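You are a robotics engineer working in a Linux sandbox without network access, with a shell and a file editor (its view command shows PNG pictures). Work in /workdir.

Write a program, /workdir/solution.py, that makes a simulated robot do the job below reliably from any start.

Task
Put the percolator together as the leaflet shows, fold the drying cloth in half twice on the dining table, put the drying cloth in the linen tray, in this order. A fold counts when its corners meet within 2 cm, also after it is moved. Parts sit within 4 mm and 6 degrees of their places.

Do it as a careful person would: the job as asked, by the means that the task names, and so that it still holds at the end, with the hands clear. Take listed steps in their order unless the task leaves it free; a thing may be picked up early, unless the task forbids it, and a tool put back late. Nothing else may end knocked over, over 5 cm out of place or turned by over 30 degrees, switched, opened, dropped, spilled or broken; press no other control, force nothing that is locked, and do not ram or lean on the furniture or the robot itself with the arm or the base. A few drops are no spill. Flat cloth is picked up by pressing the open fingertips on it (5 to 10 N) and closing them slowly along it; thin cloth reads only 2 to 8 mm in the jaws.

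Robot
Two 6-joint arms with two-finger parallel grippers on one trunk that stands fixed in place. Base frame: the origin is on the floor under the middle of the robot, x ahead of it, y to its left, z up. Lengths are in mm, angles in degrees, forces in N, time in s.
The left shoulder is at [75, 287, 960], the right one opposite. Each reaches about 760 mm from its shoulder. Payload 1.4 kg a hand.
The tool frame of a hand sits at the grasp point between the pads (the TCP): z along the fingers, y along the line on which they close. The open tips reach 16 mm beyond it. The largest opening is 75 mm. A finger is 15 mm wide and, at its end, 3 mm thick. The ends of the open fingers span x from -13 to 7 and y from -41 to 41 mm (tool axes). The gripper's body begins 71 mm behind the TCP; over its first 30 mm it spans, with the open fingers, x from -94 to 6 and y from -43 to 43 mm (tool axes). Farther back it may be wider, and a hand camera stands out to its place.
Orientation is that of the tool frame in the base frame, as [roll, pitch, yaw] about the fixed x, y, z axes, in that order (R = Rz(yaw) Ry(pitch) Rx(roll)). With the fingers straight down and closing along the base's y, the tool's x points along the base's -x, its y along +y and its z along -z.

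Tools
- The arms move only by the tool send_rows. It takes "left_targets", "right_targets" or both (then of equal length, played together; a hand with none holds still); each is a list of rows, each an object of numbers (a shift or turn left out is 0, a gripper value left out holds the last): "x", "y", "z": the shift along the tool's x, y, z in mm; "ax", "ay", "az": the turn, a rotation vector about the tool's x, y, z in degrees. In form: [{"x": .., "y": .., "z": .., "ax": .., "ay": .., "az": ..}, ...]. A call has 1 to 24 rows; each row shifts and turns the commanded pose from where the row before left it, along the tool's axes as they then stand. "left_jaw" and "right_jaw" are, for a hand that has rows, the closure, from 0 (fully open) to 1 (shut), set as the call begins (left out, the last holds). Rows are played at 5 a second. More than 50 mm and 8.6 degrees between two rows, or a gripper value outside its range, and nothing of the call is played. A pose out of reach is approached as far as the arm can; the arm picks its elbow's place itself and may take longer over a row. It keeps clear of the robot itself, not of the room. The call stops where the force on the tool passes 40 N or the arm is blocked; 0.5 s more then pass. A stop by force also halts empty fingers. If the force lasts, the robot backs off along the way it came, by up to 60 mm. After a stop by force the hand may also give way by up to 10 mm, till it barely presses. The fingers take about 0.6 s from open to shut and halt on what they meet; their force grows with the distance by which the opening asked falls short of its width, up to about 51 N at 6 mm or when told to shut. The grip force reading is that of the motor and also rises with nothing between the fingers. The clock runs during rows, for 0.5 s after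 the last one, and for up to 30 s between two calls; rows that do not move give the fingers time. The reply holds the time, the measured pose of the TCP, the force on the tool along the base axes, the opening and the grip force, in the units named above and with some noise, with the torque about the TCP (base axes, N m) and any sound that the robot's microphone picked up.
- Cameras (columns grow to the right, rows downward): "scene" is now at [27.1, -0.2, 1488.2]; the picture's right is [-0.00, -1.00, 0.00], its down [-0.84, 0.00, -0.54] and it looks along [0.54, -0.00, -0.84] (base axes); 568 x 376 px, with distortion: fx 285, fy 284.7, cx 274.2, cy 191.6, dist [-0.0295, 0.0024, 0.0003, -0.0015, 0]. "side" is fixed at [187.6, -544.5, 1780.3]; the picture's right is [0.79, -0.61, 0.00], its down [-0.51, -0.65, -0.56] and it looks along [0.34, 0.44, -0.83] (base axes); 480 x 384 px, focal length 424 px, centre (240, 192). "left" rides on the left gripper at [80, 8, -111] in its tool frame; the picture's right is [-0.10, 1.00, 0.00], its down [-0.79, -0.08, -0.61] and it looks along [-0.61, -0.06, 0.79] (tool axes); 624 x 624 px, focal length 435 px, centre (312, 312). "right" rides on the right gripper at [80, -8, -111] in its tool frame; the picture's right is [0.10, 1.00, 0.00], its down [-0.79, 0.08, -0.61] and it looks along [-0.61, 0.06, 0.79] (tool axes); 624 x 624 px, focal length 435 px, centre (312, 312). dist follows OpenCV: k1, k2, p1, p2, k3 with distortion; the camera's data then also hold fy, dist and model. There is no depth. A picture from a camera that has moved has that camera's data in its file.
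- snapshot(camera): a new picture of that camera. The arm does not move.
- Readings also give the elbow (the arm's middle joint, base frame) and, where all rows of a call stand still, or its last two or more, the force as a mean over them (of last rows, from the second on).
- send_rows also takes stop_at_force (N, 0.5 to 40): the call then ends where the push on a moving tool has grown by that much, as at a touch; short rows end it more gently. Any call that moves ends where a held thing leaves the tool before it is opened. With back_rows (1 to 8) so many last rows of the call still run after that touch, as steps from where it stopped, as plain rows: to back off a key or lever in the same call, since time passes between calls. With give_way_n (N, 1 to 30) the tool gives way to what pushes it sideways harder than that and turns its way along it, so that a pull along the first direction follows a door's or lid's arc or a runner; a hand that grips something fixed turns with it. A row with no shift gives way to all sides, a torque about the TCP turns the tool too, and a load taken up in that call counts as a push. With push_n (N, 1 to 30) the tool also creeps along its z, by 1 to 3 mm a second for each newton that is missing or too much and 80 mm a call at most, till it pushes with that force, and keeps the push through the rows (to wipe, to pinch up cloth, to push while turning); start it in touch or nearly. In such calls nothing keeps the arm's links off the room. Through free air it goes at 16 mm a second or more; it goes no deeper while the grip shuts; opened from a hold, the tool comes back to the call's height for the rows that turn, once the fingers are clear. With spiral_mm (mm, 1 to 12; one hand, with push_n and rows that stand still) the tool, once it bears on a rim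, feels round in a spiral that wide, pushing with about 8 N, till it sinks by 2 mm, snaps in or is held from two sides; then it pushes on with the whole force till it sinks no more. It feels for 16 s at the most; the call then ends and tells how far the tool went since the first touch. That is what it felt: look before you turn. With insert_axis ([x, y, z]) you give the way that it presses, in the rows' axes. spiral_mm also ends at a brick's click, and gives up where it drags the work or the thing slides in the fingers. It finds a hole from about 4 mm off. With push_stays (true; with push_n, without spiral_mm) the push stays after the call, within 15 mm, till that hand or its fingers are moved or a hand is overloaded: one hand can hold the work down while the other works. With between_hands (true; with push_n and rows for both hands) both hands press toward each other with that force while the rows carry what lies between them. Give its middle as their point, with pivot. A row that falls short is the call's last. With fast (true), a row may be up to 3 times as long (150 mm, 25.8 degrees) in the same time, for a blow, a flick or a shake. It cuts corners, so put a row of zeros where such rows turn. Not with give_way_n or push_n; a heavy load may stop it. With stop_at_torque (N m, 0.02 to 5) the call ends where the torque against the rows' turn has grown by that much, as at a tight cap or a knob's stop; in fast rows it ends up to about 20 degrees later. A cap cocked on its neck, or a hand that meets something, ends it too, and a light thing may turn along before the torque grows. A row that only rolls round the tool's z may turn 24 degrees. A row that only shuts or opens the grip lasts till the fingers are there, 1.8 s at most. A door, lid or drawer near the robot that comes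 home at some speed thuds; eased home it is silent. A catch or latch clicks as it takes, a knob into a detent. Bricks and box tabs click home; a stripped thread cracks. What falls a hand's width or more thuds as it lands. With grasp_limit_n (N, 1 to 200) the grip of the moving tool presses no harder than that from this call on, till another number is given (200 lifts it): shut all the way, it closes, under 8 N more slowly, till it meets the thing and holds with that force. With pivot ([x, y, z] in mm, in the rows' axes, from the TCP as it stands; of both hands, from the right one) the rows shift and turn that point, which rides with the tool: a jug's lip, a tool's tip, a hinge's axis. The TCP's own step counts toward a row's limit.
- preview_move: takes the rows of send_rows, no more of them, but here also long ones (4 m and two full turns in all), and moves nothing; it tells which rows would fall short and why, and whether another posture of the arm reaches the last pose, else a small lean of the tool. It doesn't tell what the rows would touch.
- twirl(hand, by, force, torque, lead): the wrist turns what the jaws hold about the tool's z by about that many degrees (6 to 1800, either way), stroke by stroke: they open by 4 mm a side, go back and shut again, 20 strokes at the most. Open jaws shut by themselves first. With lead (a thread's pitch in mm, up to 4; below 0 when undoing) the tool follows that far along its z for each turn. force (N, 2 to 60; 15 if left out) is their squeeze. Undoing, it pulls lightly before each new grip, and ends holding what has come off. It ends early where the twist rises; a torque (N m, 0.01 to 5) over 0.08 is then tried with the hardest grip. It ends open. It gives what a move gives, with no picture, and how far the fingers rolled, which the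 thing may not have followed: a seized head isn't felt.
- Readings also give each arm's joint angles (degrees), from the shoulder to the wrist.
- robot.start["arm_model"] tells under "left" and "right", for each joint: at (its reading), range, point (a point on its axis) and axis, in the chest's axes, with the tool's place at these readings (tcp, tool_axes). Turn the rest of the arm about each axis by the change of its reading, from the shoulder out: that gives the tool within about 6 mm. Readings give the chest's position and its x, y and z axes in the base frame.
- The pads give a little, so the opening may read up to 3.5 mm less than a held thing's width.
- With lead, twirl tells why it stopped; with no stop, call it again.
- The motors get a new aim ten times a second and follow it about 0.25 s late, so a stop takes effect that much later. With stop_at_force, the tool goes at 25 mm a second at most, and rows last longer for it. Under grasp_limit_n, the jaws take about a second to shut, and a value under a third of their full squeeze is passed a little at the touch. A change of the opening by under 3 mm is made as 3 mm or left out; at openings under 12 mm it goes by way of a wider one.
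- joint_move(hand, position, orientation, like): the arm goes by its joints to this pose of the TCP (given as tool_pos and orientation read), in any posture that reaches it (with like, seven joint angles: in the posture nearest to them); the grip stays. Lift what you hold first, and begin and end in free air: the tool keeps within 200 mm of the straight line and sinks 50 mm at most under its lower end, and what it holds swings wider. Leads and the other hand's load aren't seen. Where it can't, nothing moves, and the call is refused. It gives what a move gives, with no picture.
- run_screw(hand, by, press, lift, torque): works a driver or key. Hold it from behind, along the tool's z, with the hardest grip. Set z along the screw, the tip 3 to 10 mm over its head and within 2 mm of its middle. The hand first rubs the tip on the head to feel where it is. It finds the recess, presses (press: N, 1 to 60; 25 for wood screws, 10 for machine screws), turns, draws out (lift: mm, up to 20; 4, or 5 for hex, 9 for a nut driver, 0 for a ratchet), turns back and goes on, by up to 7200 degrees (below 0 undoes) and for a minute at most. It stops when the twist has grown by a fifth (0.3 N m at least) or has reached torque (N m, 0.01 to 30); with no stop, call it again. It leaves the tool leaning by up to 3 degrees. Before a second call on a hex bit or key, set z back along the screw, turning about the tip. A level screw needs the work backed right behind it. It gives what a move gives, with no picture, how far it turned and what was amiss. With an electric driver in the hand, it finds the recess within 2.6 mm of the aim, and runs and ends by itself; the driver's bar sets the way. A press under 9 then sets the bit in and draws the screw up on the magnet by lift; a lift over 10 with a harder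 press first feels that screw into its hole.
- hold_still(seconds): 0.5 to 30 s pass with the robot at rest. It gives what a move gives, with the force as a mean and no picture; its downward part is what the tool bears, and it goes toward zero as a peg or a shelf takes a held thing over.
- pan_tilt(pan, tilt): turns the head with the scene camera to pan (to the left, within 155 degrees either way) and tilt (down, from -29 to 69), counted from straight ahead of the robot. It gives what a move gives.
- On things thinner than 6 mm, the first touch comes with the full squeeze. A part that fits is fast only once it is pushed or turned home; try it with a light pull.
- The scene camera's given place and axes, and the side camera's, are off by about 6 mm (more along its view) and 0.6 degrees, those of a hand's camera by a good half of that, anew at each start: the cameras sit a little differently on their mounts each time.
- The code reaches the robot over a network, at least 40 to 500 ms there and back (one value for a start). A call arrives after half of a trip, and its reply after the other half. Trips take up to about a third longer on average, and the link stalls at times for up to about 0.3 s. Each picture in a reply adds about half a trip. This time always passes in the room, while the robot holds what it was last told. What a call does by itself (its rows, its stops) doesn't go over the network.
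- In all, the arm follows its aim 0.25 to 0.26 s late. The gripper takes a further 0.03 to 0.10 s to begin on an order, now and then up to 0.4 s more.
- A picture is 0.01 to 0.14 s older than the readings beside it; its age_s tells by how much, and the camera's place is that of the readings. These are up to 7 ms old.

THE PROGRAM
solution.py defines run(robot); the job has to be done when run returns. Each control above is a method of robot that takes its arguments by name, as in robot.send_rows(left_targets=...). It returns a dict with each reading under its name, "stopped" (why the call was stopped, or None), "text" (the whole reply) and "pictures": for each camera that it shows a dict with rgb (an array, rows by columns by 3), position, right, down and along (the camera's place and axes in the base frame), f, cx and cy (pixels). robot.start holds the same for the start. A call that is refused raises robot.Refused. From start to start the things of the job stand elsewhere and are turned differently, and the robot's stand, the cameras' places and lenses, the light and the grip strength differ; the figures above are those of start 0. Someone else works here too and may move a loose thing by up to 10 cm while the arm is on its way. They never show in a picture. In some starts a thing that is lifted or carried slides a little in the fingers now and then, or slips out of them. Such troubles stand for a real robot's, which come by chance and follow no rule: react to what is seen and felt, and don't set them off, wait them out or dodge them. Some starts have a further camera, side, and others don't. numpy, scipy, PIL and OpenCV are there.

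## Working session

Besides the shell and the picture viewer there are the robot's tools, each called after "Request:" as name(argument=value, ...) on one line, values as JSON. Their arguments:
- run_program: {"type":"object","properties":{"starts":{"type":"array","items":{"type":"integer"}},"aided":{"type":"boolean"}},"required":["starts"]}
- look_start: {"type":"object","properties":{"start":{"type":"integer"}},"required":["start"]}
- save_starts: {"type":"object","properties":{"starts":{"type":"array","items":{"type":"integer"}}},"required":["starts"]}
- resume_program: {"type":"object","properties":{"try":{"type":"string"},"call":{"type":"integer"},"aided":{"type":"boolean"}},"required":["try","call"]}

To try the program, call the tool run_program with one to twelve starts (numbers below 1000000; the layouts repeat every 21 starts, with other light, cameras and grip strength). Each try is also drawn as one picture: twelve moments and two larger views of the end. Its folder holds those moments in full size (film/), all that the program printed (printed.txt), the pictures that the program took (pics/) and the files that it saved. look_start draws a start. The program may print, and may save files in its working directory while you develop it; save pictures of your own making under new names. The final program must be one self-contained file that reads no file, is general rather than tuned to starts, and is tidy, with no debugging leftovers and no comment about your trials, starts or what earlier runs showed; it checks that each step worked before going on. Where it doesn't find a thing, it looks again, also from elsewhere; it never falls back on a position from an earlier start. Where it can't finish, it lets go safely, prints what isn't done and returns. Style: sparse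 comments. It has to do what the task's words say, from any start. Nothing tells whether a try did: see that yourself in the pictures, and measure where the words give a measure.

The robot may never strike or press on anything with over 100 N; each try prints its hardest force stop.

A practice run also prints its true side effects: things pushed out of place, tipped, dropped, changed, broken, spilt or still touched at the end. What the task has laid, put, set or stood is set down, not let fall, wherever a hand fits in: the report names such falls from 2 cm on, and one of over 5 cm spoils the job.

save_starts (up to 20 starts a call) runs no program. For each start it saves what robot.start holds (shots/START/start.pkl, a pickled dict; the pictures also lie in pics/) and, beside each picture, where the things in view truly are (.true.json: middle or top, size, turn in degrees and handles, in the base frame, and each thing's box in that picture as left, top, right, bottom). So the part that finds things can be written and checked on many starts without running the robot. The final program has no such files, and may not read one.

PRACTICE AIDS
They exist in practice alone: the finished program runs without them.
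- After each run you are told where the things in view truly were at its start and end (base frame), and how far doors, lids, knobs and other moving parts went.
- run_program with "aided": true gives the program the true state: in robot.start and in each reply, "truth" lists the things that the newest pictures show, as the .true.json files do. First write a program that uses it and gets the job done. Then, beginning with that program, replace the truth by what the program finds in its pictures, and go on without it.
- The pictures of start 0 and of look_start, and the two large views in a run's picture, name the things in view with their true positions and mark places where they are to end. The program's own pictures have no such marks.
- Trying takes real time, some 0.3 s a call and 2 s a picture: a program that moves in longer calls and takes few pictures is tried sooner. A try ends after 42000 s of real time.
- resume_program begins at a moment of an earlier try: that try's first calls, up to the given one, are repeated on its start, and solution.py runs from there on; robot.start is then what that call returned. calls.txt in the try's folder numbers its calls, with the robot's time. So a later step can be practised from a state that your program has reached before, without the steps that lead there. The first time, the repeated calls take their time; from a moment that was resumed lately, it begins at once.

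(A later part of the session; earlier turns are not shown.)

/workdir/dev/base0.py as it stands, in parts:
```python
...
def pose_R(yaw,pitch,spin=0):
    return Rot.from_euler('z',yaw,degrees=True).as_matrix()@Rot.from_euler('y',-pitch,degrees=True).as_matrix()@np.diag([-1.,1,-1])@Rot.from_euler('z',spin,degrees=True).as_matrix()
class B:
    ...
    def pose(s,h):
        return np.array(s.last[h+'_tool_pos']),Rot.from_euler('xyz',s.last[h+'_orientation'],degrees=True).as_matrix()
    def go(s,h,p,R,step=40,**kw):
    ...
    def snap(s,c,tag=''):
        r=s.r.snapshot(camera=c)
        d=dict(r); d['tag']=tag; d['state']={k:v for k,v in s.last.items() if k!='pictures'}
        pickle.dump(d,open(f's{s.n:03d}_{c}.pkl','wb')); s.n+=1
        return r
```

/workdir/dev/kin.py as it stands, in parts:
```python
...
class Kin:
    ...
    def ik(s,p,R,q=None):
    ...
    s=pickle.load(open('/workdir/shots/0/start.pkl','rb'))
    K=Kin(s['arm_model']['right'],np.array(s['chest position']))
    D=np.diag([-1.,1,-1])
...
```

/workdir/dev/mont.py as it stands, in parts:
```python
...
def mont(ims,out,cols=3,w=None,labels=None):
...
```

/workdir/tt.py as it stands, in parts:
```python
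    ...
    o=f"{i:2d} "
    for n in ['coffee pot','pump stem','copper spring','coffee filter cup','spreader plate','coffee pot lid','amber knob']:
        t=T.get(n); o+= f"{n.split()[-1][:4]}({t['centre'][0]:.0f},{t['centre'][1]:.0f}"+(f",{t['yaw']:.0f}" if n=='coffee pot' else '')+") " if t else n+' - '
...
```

View /workdir/pics/m.png

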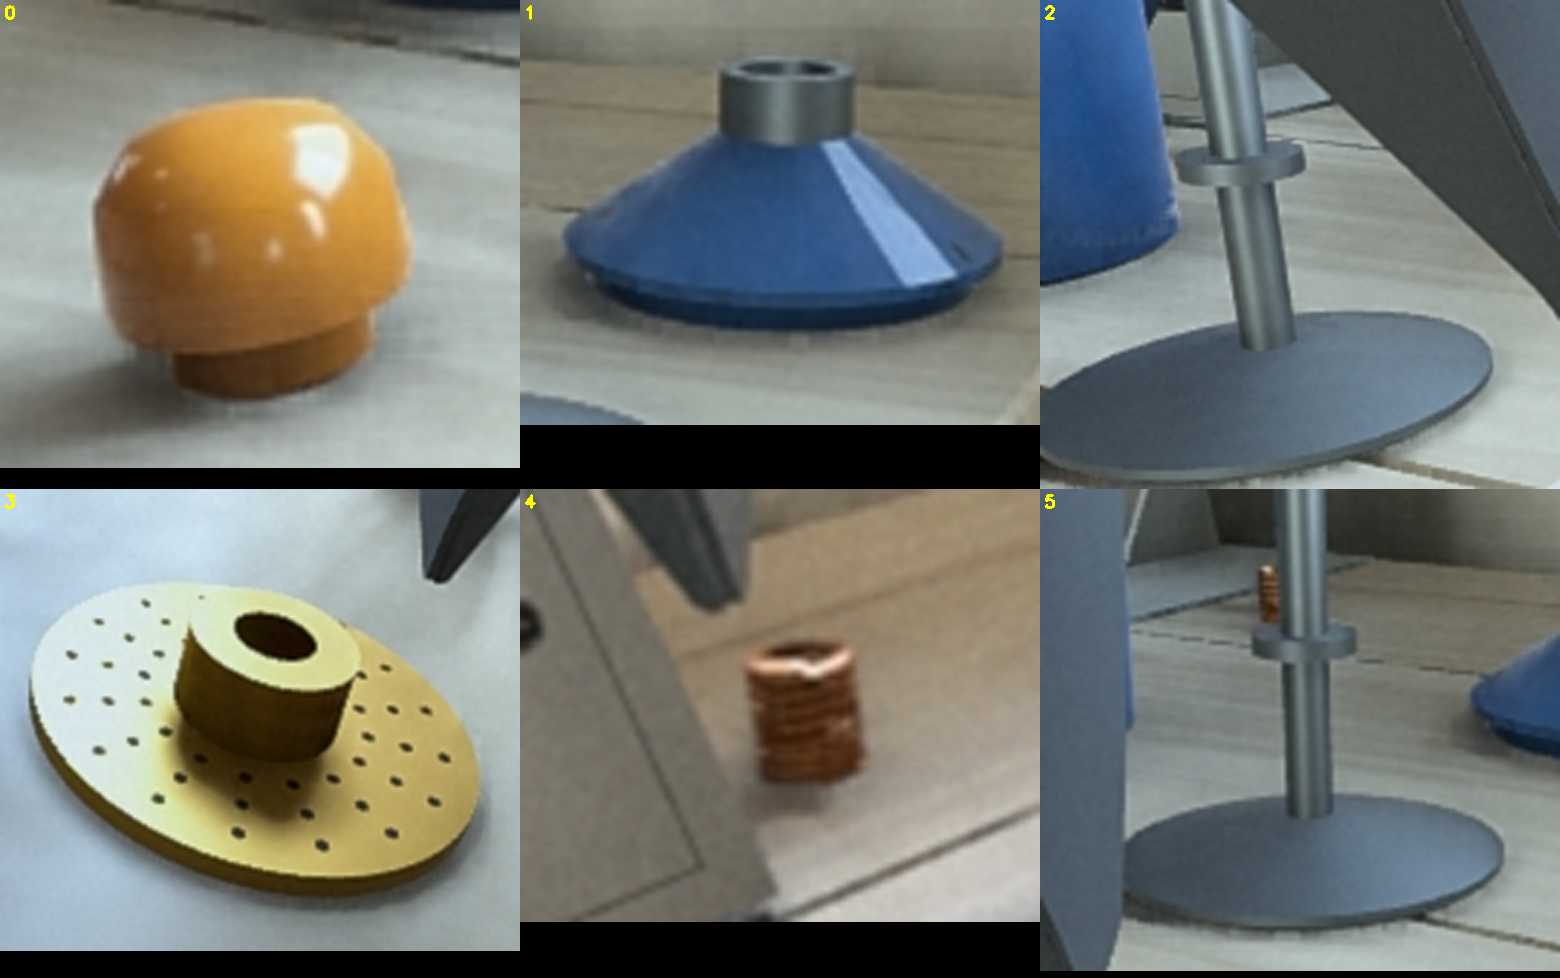

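```bash
cd /workdir; cat > dev/vis0.py <<'E'
import numpy as np, cv2, pickle, glob, json
from scipy.spatial.transform import Rotation as Rot
from scipy.optimize import least_squares
from scipy.ndimage import map_coordinates
np.set_printoptions(suppress=True,precision=2,linewidth=170)
def rv(v): return Rot.from_rotvec(v).as_matrix()
D0=dict(
 pot=dict(R=47,Ri=43.5,H=115,F=3),
 stem=dict(R=41.5,h0=2,h1=12,r=4.3,rc=10,c0=46,c1=50,H=131),
 spring=dict(R=9,Ri=6,H=20),
 cup=dict(R=29,Ri=26,H=40,rt=9,ri=5.7,Ht=40),
 plate=dict(R=29.5,t=3,rh=10.5,ri=5.3,H=14),
 lid=dict(Rp=42,hp=6,R=48,hf=9,rc=13.5,hc=32,ri=10,H=46),
 knob=dict(rp=9.5,hp=8,r1=14,R=15,h2=19,r3=12,h3=26,r4=7,H=30))
def prof(n,d):
    g=type('o',(),d)
    if n=='pot': return [(0,0),(g.R,0),(g.R,g.H),(g.Ri,g.H),(g.Ri,g.F),(0,g.F)]
    if n=='stem': return [(0,0),(g.R,0),(g.R,g.h0),(g.r,g.h1),(g.r,g.c0),(g.rc,g.c0),(g.rc,g.c1),(g.r,g.c1),(g.r,g.H),(0,g.H)]
    if n=='spring': return [(g.Ri,0),(g.R,0),(g.R,g.H),(g.Ri,g.H),(g.Ri,0)]
    if n=='cup': return [(g.ri,0),(g.R,0),(g.R,g.H),(g.Ri,g.H),(g.Ri,3),(g.rt,3),(g.rt,g.Ht),(g.ri,g.Ht),(g.ri,0)]
    if n=='plate': return [(g.ri,0),(g.R,0),(g.R,g.t),(g.rh,g.t),(g.rh,g.H),(g.ri,g.H),(g.ri,0)]
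    if n=='lid': return [(0,0),(g.Rp,0),(g.Rp,g.hp),(g.R,g.hp),(g.R,g.hf),(g.rc,g.hc),(g.rc,g.H),(g.ri,g.H),(g.ri,g.hc),(0,g.hc)]
    if n=='knob': return [(0,0),(g.rp,0),(g.rp,g.hp),(g.r1,g.hp),(g.R,g.h2),(g.r3,g.h3),(g.r4,g.H),(0,g.H)]
CIRC=dict(pot=[1,2,3],stem=[1,2,3,5,6,7,8],spring=[1,2,3],cup=[1,2,3,6,7],plate=[1,2,3,4,5],lid=[1,3,4,5,6,7],knob=[1,3,-4,-5,-6])
SIL=dict(pot=[1],stem=[2,3,5,7],spring=[1],cup=[1],plate=[3],lid=[1,4,5],knob=[1,3,4,5])
NAMES={'coffee pot':'pot','pump stem':'stem','copper spring':'spring','coffee filter cup':'cup','spreader plate':'plate','coffee pot lid':'lid','amber knob':'knob'}
class Cam:
    def __init__(s,d):
        s.rgb=d['rgb']; s.p=np.array(d['position'],float)
        s.R=Rot.from_matrix(np.array([d['right'],d['down'],d['along']]).T).as_matrix()
        s.f=d['f'];s.c=np.array([d['cx'],d['cy']]); s.p0=s.p.copy(); s.R0=s.R.copy()
        s.g=cv2.GaussianBlur(np.sqrt(s.rgb.astype(np.float32)+8)*16,(0,0),.7)
        s.mask=np.zeros(s.rgb.shape[:2],np.uint8)
    def proj(s,P,p=None,R=None):
        X=(P-(s.p if p is None else p))@(s.R if R is None else R)
        return X[...,:2]/np.maximum(X[...,2:],1)*s.f+s.c-.5
def grid(pr):
    G=np.zeros((560,200),np.uint8)
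    cv2.fillPoly(G,[np.int32(np.round(np.array(pr)*4*16))],1,shift=4)
    G=cv2.erode(G,np.ones((3,3),np.uint8))
    return G
def samples(n,pr,o,C,step):
    pr=np.array(pr,float); out=[]
    c=C-o; cr=np.hypot(c[0],c[1]); ph=np.arctan2(c[1],c[0])
    for i in CIRC[n]:
        k=abs(i); m=max(12,int(2*np.pi*pr[k,0]/step)); a=np.arange(m)*2*np.pi/m
        if i<0:
            f=[]
            for j in(k-1,k):
                d=pr[j+1]-pr[j]; f.append(d[1]*(cr*np.cos(a-ph)-pr[k,0])-d[0]*(c[2]-pr[k,1]))
            a=a[f[0]*f[1]<0]
        out+=[(k,0,x,0) for x in a]
    for j in SIL[n]:
        d=pr[j+1]-pr[j]; x=(pr[j,0]+d[0]/d[1]*(c[2]-pr[j,1]))/cr
        if abs(x)<1:
            m=max(1,int(np.hypot(*d)/step))
            out+=[(j,(t+.5)/m,ph+sg*np.arccos(x),1) for t in range(m) for sg in(-1,1)]
    return np.array(out)
def pts(pr,S):
    pr=np.array(pr,float); j=S[:,0].astype(int); d=pr[j+1]-pr[j]; q=pr[j]+S[:,1:2]*d
    c,s=np.cos(S[:,2]),np.sin(S[:,2])
    P=np.c_[q[:,0]*c,q[:,0]*s,q[:,1]]
    T=np.where(S[:,3:4]>0,np.c_[d[:,0]*c,d[:,0]*s,d[:,1]],np.c_[-s,c,0*c])
    return P,T/np.linalg.norm(T,axis=1)[:,None]
def hidden(P,C,objs):
    V=C-P; V/=np.linalg.norm(V,axis=1)[:,None]; h=np.zeros(len(P),bool)
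    for o,G in objs:
        t0=((o+[0,0,40]-P)*V).sum(1)
        t=np.maximum(t0[:,None]+np.arange(-110,110,1.),.8)
        X=P[:,None]+t[...,None]*V[:,None]-o
        r=np.minimum((np.hypot(X[...,0],X[...,1])*4+.5).astype(int),199); z=np.clip((X[...,2]*4+.5).astype(int),-1,559)
        h|=G[z,r].any(1)
    return h
def model(cam,pos,D,names=None):
    objs=[(pos[n],grid(prof(n,D[n]))) for n in pos]; out={}
    for n in names or pos:
        pr=prof(n,D[n]); dist=(pos[n]-cam.p)@cam.R[:,2]
        if dist<20: continue
        S=samples(n,pr,pos[n],cam.p,3.5*dist/cam.f); P,T=pts(pr,S); P=P+pos[n]
        u=cam.proj(P); N=cam.proj(P+.1*T)-u; N=np.c_[-N[:,1],N[:,0]]; N/=np.linalg.norm(N,axis=1)[:,None]+1e-9
        ok=(u>4).all(1)&(u<np.array(cam.mask.shape[::-1])-5).all(1)
        ok[ok]=cam.mask[u[ok,1].astype(int),u[ok,0].astype(int)]==0
        ok[ok]=~hidden(P[ok],cam.p,objs)
        if ok.sum()>5: out[n]=(S[ok],P[ok],u[ok],N[ok])
    return out
def search(cam,u,N,rng):
    t=np.arange(-rng-1.5,rng+1.6,.5); T=np.c_[-N[:,1],N[:,0]]; pr=0
    for k in(-1.2,0,1.2):
        X=(u[:,None]+t[None,:,None]*N[:,None]+k*T[:,None]).astype(np.float32)
        pr=pr+cv2.remap(cam.g,X[...,0],X[...,1],cv2.INTER_CUBIC,borderMode=cv2.BORDER_REPLICATE)/3
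    g=np.sqrt(((pr[:,2:]-pr[:,:-2])**2).mean(2)); t=t[1:-1]
    m=g[:,1:-1]; pk=(m>g[:,:-2])&(m>=g[:,2:])
    sc=pk*m/(m+8)*np.exp(-.5*(t[1:-1]/(.6*rng))**2)
    k=sc.argmax(1); i=np.arange(len(u)); a,b,c=g[i,k],g[i,k+1],g[i,k+2]
    off=t[k+1]+.25*(a-c)/np.minimum(a-2*b+c,-1e-6)
    w=np.where(sc[i,k]>0,np.clip((b-2)/8,0,1),0)
    return u+np.where(w>0,off,0)[:,None]*N,w
def omaps(cam,sig=1.5):
    g=cv2.GaussianBlur(cam.g,(0,0),sig); gx=cv2.Sobel(g,-1,1,0)/8; gy=cv2.Sobel(g,-1,0,1)/8
    a,b,c=(gx*gx).mean(2),(gx*gy).mean(2),(gy*gy).mean(2); m=a+c
    k=1/(m+9)*(cam.mask==0)
    return (a-c)*k,2*b*k
def coarse(cam,M,rng=60,rolls=(-6,-4,-2,0,2,4,6)):
    A,B=omaps(cam); P=np.vstack([m[1] for m in M.values()]); N=np.vstack([m[3] for m in M.values()])
    P=P[::max(1,len(P)//300)];N=N[::max(1,len(N)//300)]
    c2,s2=N[:,0]**2-N[:,1]**2,2*N[:,0]*N[:,1]
    a=np.arange(-rng,rng+1,2.5)/cam.f; best=(-1,)
    for ro in rolls:
        Rs=Rot.from_rotvec(np.c_[np.repeat(a,len(a)),np.tile(a,len(a)),np.full(len(a)**2,np.radians(ro))]).as_matrix()
        X=((P-cam.p)@cam.R)@Rs; u=np.clip(X[...,:2]/X[...,2:]*cam.f+cam.c,0,623).astype(int)
        sc=(A[u[...,1],u[...,0]]*c2+B[u[...,1],u[...,0]]*s2).mean(1); k=sc.argmax()
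        if sc[k]>best[0]: best=(sc[k],Rs[k])
    cam.R=cam.R@best[1]; return best[0]
def draw(cam,M,k=1):
    im=cv2.resize(cam.rgb[...,::-1],None,fx=k,fy=k,interpolation=cv2.INTER_CUBIC)
    for m in M.values():
        for x in m[2]: cv2.circle(im,tuple(np.int32(((x+.5)*k-.5)*16)),10,(0,0,255),-1,shift=4)
    return im
def openmask(h):
    m=np.zeros((624,624),np.uint8)
    cv2.fillPoly(m,[np.int32([(0,400),(50,355),(160,270),(195,228),(216,230),(216,280),(196,420),(312,425),(312,478),(403,482),(405,270),(415,248),(436,250),(470,300),(610,420),(624,445),(624,624),(0,624)])],1)
    return m if h=='right' else m[:,::-1].copy()
def truthpos(T):
    pos={}
    for t in T:
        if t['name'] in NAMES: pos[NAMES[t['name']]]=np.array([*t['centre'][:2],750.])
    return pos
E
cat > dev/f1.py <<'E'
import sys; sys.path.insert(0,'/workdir/dev')
from vis0 import *; from mont import mont
pos=truthpos(json.load(open('/workdir/shots/0/pics/000_scene.true.json'))['things'])
cams=[]
for f in sorted(glob.glob('/workdir/runs/00[34]_start0/s*_right.pkl')):
    d=pickle.load(open(f,'rb')); c=Cam(d['pictures']['right']); c.mask=openmask('right'); c.state=d['state']; c.name=f[14:17]+f[-14:-10]
    if c.name in('004s000','004s001'): continue
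    M=model(c,pos,D0)
    if len(M)<2: continue
    s=coarse(c,M)
    for rng in(8,6,4,3):
        M=model(c,pos,D0); P=np.vstack([m[1] for m in M.values()]);u=np.vstack([m[2] for m in M.values()]);N=np.vstack([m[3] for m in M.values()])
        e,w=search(c,u,N,rng)
        r=least_squares(lambda x:np.r_[((c.proj(P,c.p+x[:3],c.R@rv(x[3:]/200))-e)*N).sum(1)*w,(c.p+x[:3]-c.p0)/10],np.zeros(6),loss='cauchy',f_scale=rng/4)
        c.p=c.p+r.x[:3];c.R=c.R@rv(r.x[3:]/200)
    print(c.name,round(s,2),c.p-c.p0,np.degrees(Rot.from_matrix(c.R@c.R0.T).as_rotvec()),np.median(abs(r.fun)),c.state['right_joint angles'])
    cams.append(c)
pickle.dump(cams,open('/workdir/dev/cams0.pkl','wb'))
mont([draw(c,model(c,pos,D0))[:440] for c in cams],'/workdir/pics/m.png',4,470,[c.name for c in cams])
E
time python3 dev/f1.py
```

```text
003s001 0.63 [ 1.54 -0.57 10.37] [1.16 0.42 0.98] 0.281238069706772 [-25.2, -7.2, 0.0, 117.8, 69.3, 90.2, -25.3]
003s002 0.64 [ 0.57 -0.8  12.8 ] [0.63 1.05 0.98] 0.3809825463051354 [-7.0, 2.5, 0.0, 133.0, 44.0, 90.0, -7.1]
003s003 0.55 [ 0.68 -1.39 11.82] [0.55 0.94 0.88] 0.34395697971990735 [-5.9, 13.2, 0.0, 126.4, 40.3, 89.9, -5.9]
003s004 0.42 [ 5.77  1.24 10.99] [-1.05  1.73  1.24] 0.5537732948330192 [9.0, 20.8, 0.0, 115.8, 43.2, 89.8, 9.0]
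003s005 0.45 [5.12 5.82 9.01] [-2.48  1.56 -0.19] 0.39377306200194606 [9.5, 30.6, 0.0, 105.8, 43.3, 89.9, 9.5]
003s006 0.42 [-0.07 -2.53 10.03] [0.88 0.51 0.96] 0.34216090780341263 [-4.8, 28.3, 0.0, 105.1, 47.0, 90.0, -4.5]
003s007 0.57 [ 0.1  -1.27  8.06] [0.72 0.31 1.15] 0.3918725394361642 [-6.3, 20.9, 0.0, 87.4, 71.9, 90.1, -6.1]
003s008 0.49 [1.1  1.24 8.77] [0.03 0.84 1.37] 0.48266005769255904 [-13.3, 32.2, 0.0, 73.5, 64.7, 88.1, -12.9]
003s009 0.42 [-3.61 -4.6   7.78] [0.1  0.68 1.43] 0.3957343555678443 [5.1, 34.8, 0.0, 65.1, 65.2, 91.0, 4.8]
003s010 0.41 [-2.81 -4.48  8.61] [0.23 0.54 1.24] 0.41343350183355304 [5.4, 55.7, 0.0, 35.7, 78.6, 91.1, 5.2]
003s011 0.47 [-3.85 -4.71  0.03] [-0.49  0.25  0.89] 0.6123854460792776 [6.1, 29.5, 0.0, 74.4, 46.4, 93.1, 5.2]
003s012 0.66 [-2.89  2.67  7.68] [-0.02  1.47 -0.17] 0.3905753834131428 [-11.3, 57.2, 0.0, 33.1, 59.4, 89.5, -1.0]
003s013 0.42 [-4.17 -8.15  7.3 ] [0.66 1.35 1.51] 0.4148695312350934 [-3.2, 56.7, 0.0, 36.6, 52.0, 88.3, -2.6]
004s002 0.52 [-1.64  0.12  2.89] [ 1.26 -0.53  1.1 ] 0.44845864209238173 [-47.9, 27.3, 0.0, 111.9, 31.0, 57.1, -68.1]
004s003 0.49 [-3.91 -1.86  6.33] [0.68 0.06 1.37] 0.44206882213713716 [-42.7, 20.4, 0.0, 121.7, 18.6, 61.4, -51.3]
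004s004 0.52 [-3.08 -1.86  3.56] [ 0.82 -0.29  1.35] 0.4120142112842528 [-42.5, 41.2, 0.0, 90.1, 29.0, 61.4, -51.1]
004s005 0.5 [-5.29 -3.69  4.37] [ 0.72 -0.42  0.89] 0.30768365297301764 [-41.5, 54.1, 0.0, 69.5, 42.1, 58.3, -60.0]
004s006 0.49 [-3.23 -0.67  9.05] [-0.28  1.65  0.65] 0.37222379875829276 [26.1, 32.6, 0.0, 108.5, 39.3, 121.5, 78.9]
004s007 0.48 [-3.55  2.44  8.29] [-0.26  1.33  0.87] 0.3285315634013745 [22.2, 36.4, 0.0, 102.9, 45.6, 122.6, 86.4]
real	0m11.485s
user	0m10.779s
sys	0m0.785s
```

View /workdir/pics/m.png

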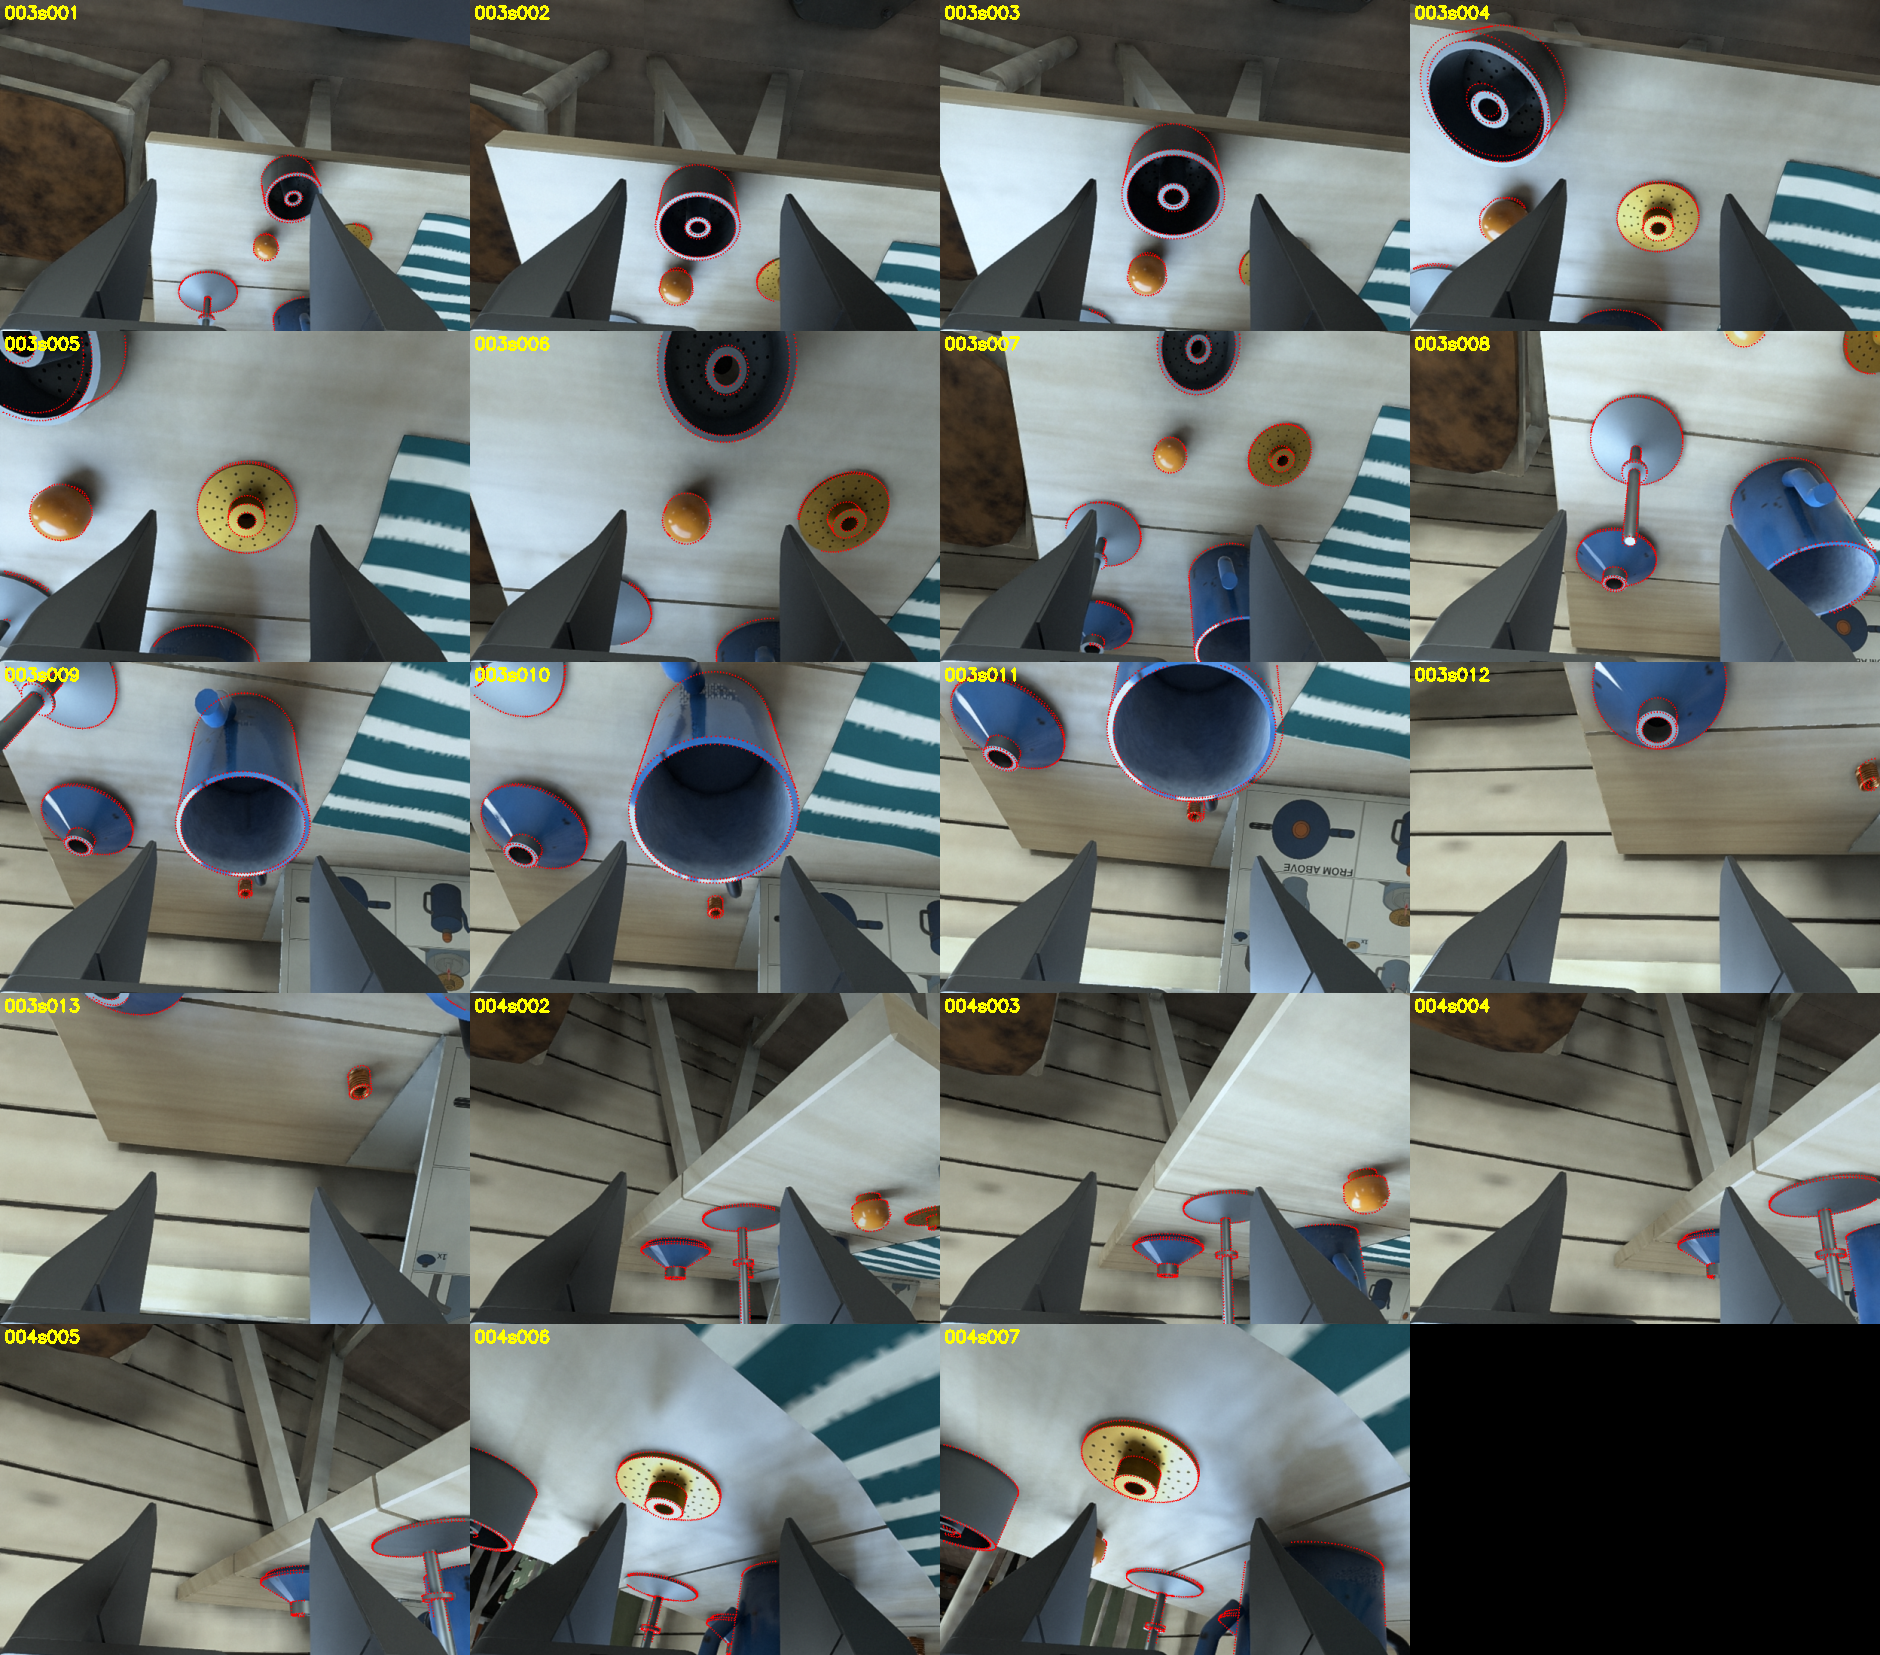

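```bash
cd /workdir; cat > dev/e3.py <<'E'
def run(robot):
    b=B(robot); rng=np.random.default_rng(1)
    T={t['name']:t for t in robot.start['truth']}
    pot=np.array(T['coffee pot']['centre'])
    K=Kin(robot.start['arm_model']['right'],np.array(robot.start['chest position']))
    b.go('left',[250,420,1000],pose_R(30,0))
    b.snap('scene')
    n=0
    while n<30:
        p=np.array([rng.uniform(220,pot[0]+60),pot[1]+rng.uniform(-230,100),rng.uniform(925,1000)])
        if p[0]>pot[0]-30 and p[1]>pot[1]: continue
        aim=pot+[rng.uniform(-100,100),rng.uniform(-130,0),0]
        rad=np.degrees(np.arctan2(p[1]+300,p[0]-60))
        R=pose_R(rad+rng.uniform(-45,45),rng.uniform(-8,35),rng.uniform(-40,40))
        c=p+R@[80,-8,-111]; v=(aim-c)@R; v/=np.linalg.norm(v)
        if v@[-.25,0,.97]<.88 or c[2]<960: continue
        q,e=K.ik(p,R)
        if e>.5 or q[2]<20 or q[3]>84 or abs(q[5])>100 or q[2]>135: continue
        b.go('right',p,R); n+=1
        m=b.pose('right')
        if np.linalg.norm(m[0]-p)>8: b.cmd['right']=m
        b.snap('right')
E
(cat dev/base0.py; sed '/^if __name__/,$d' dev/kin.py; cat dev/e3.py) > solution.py
```

```text
(no output)
```

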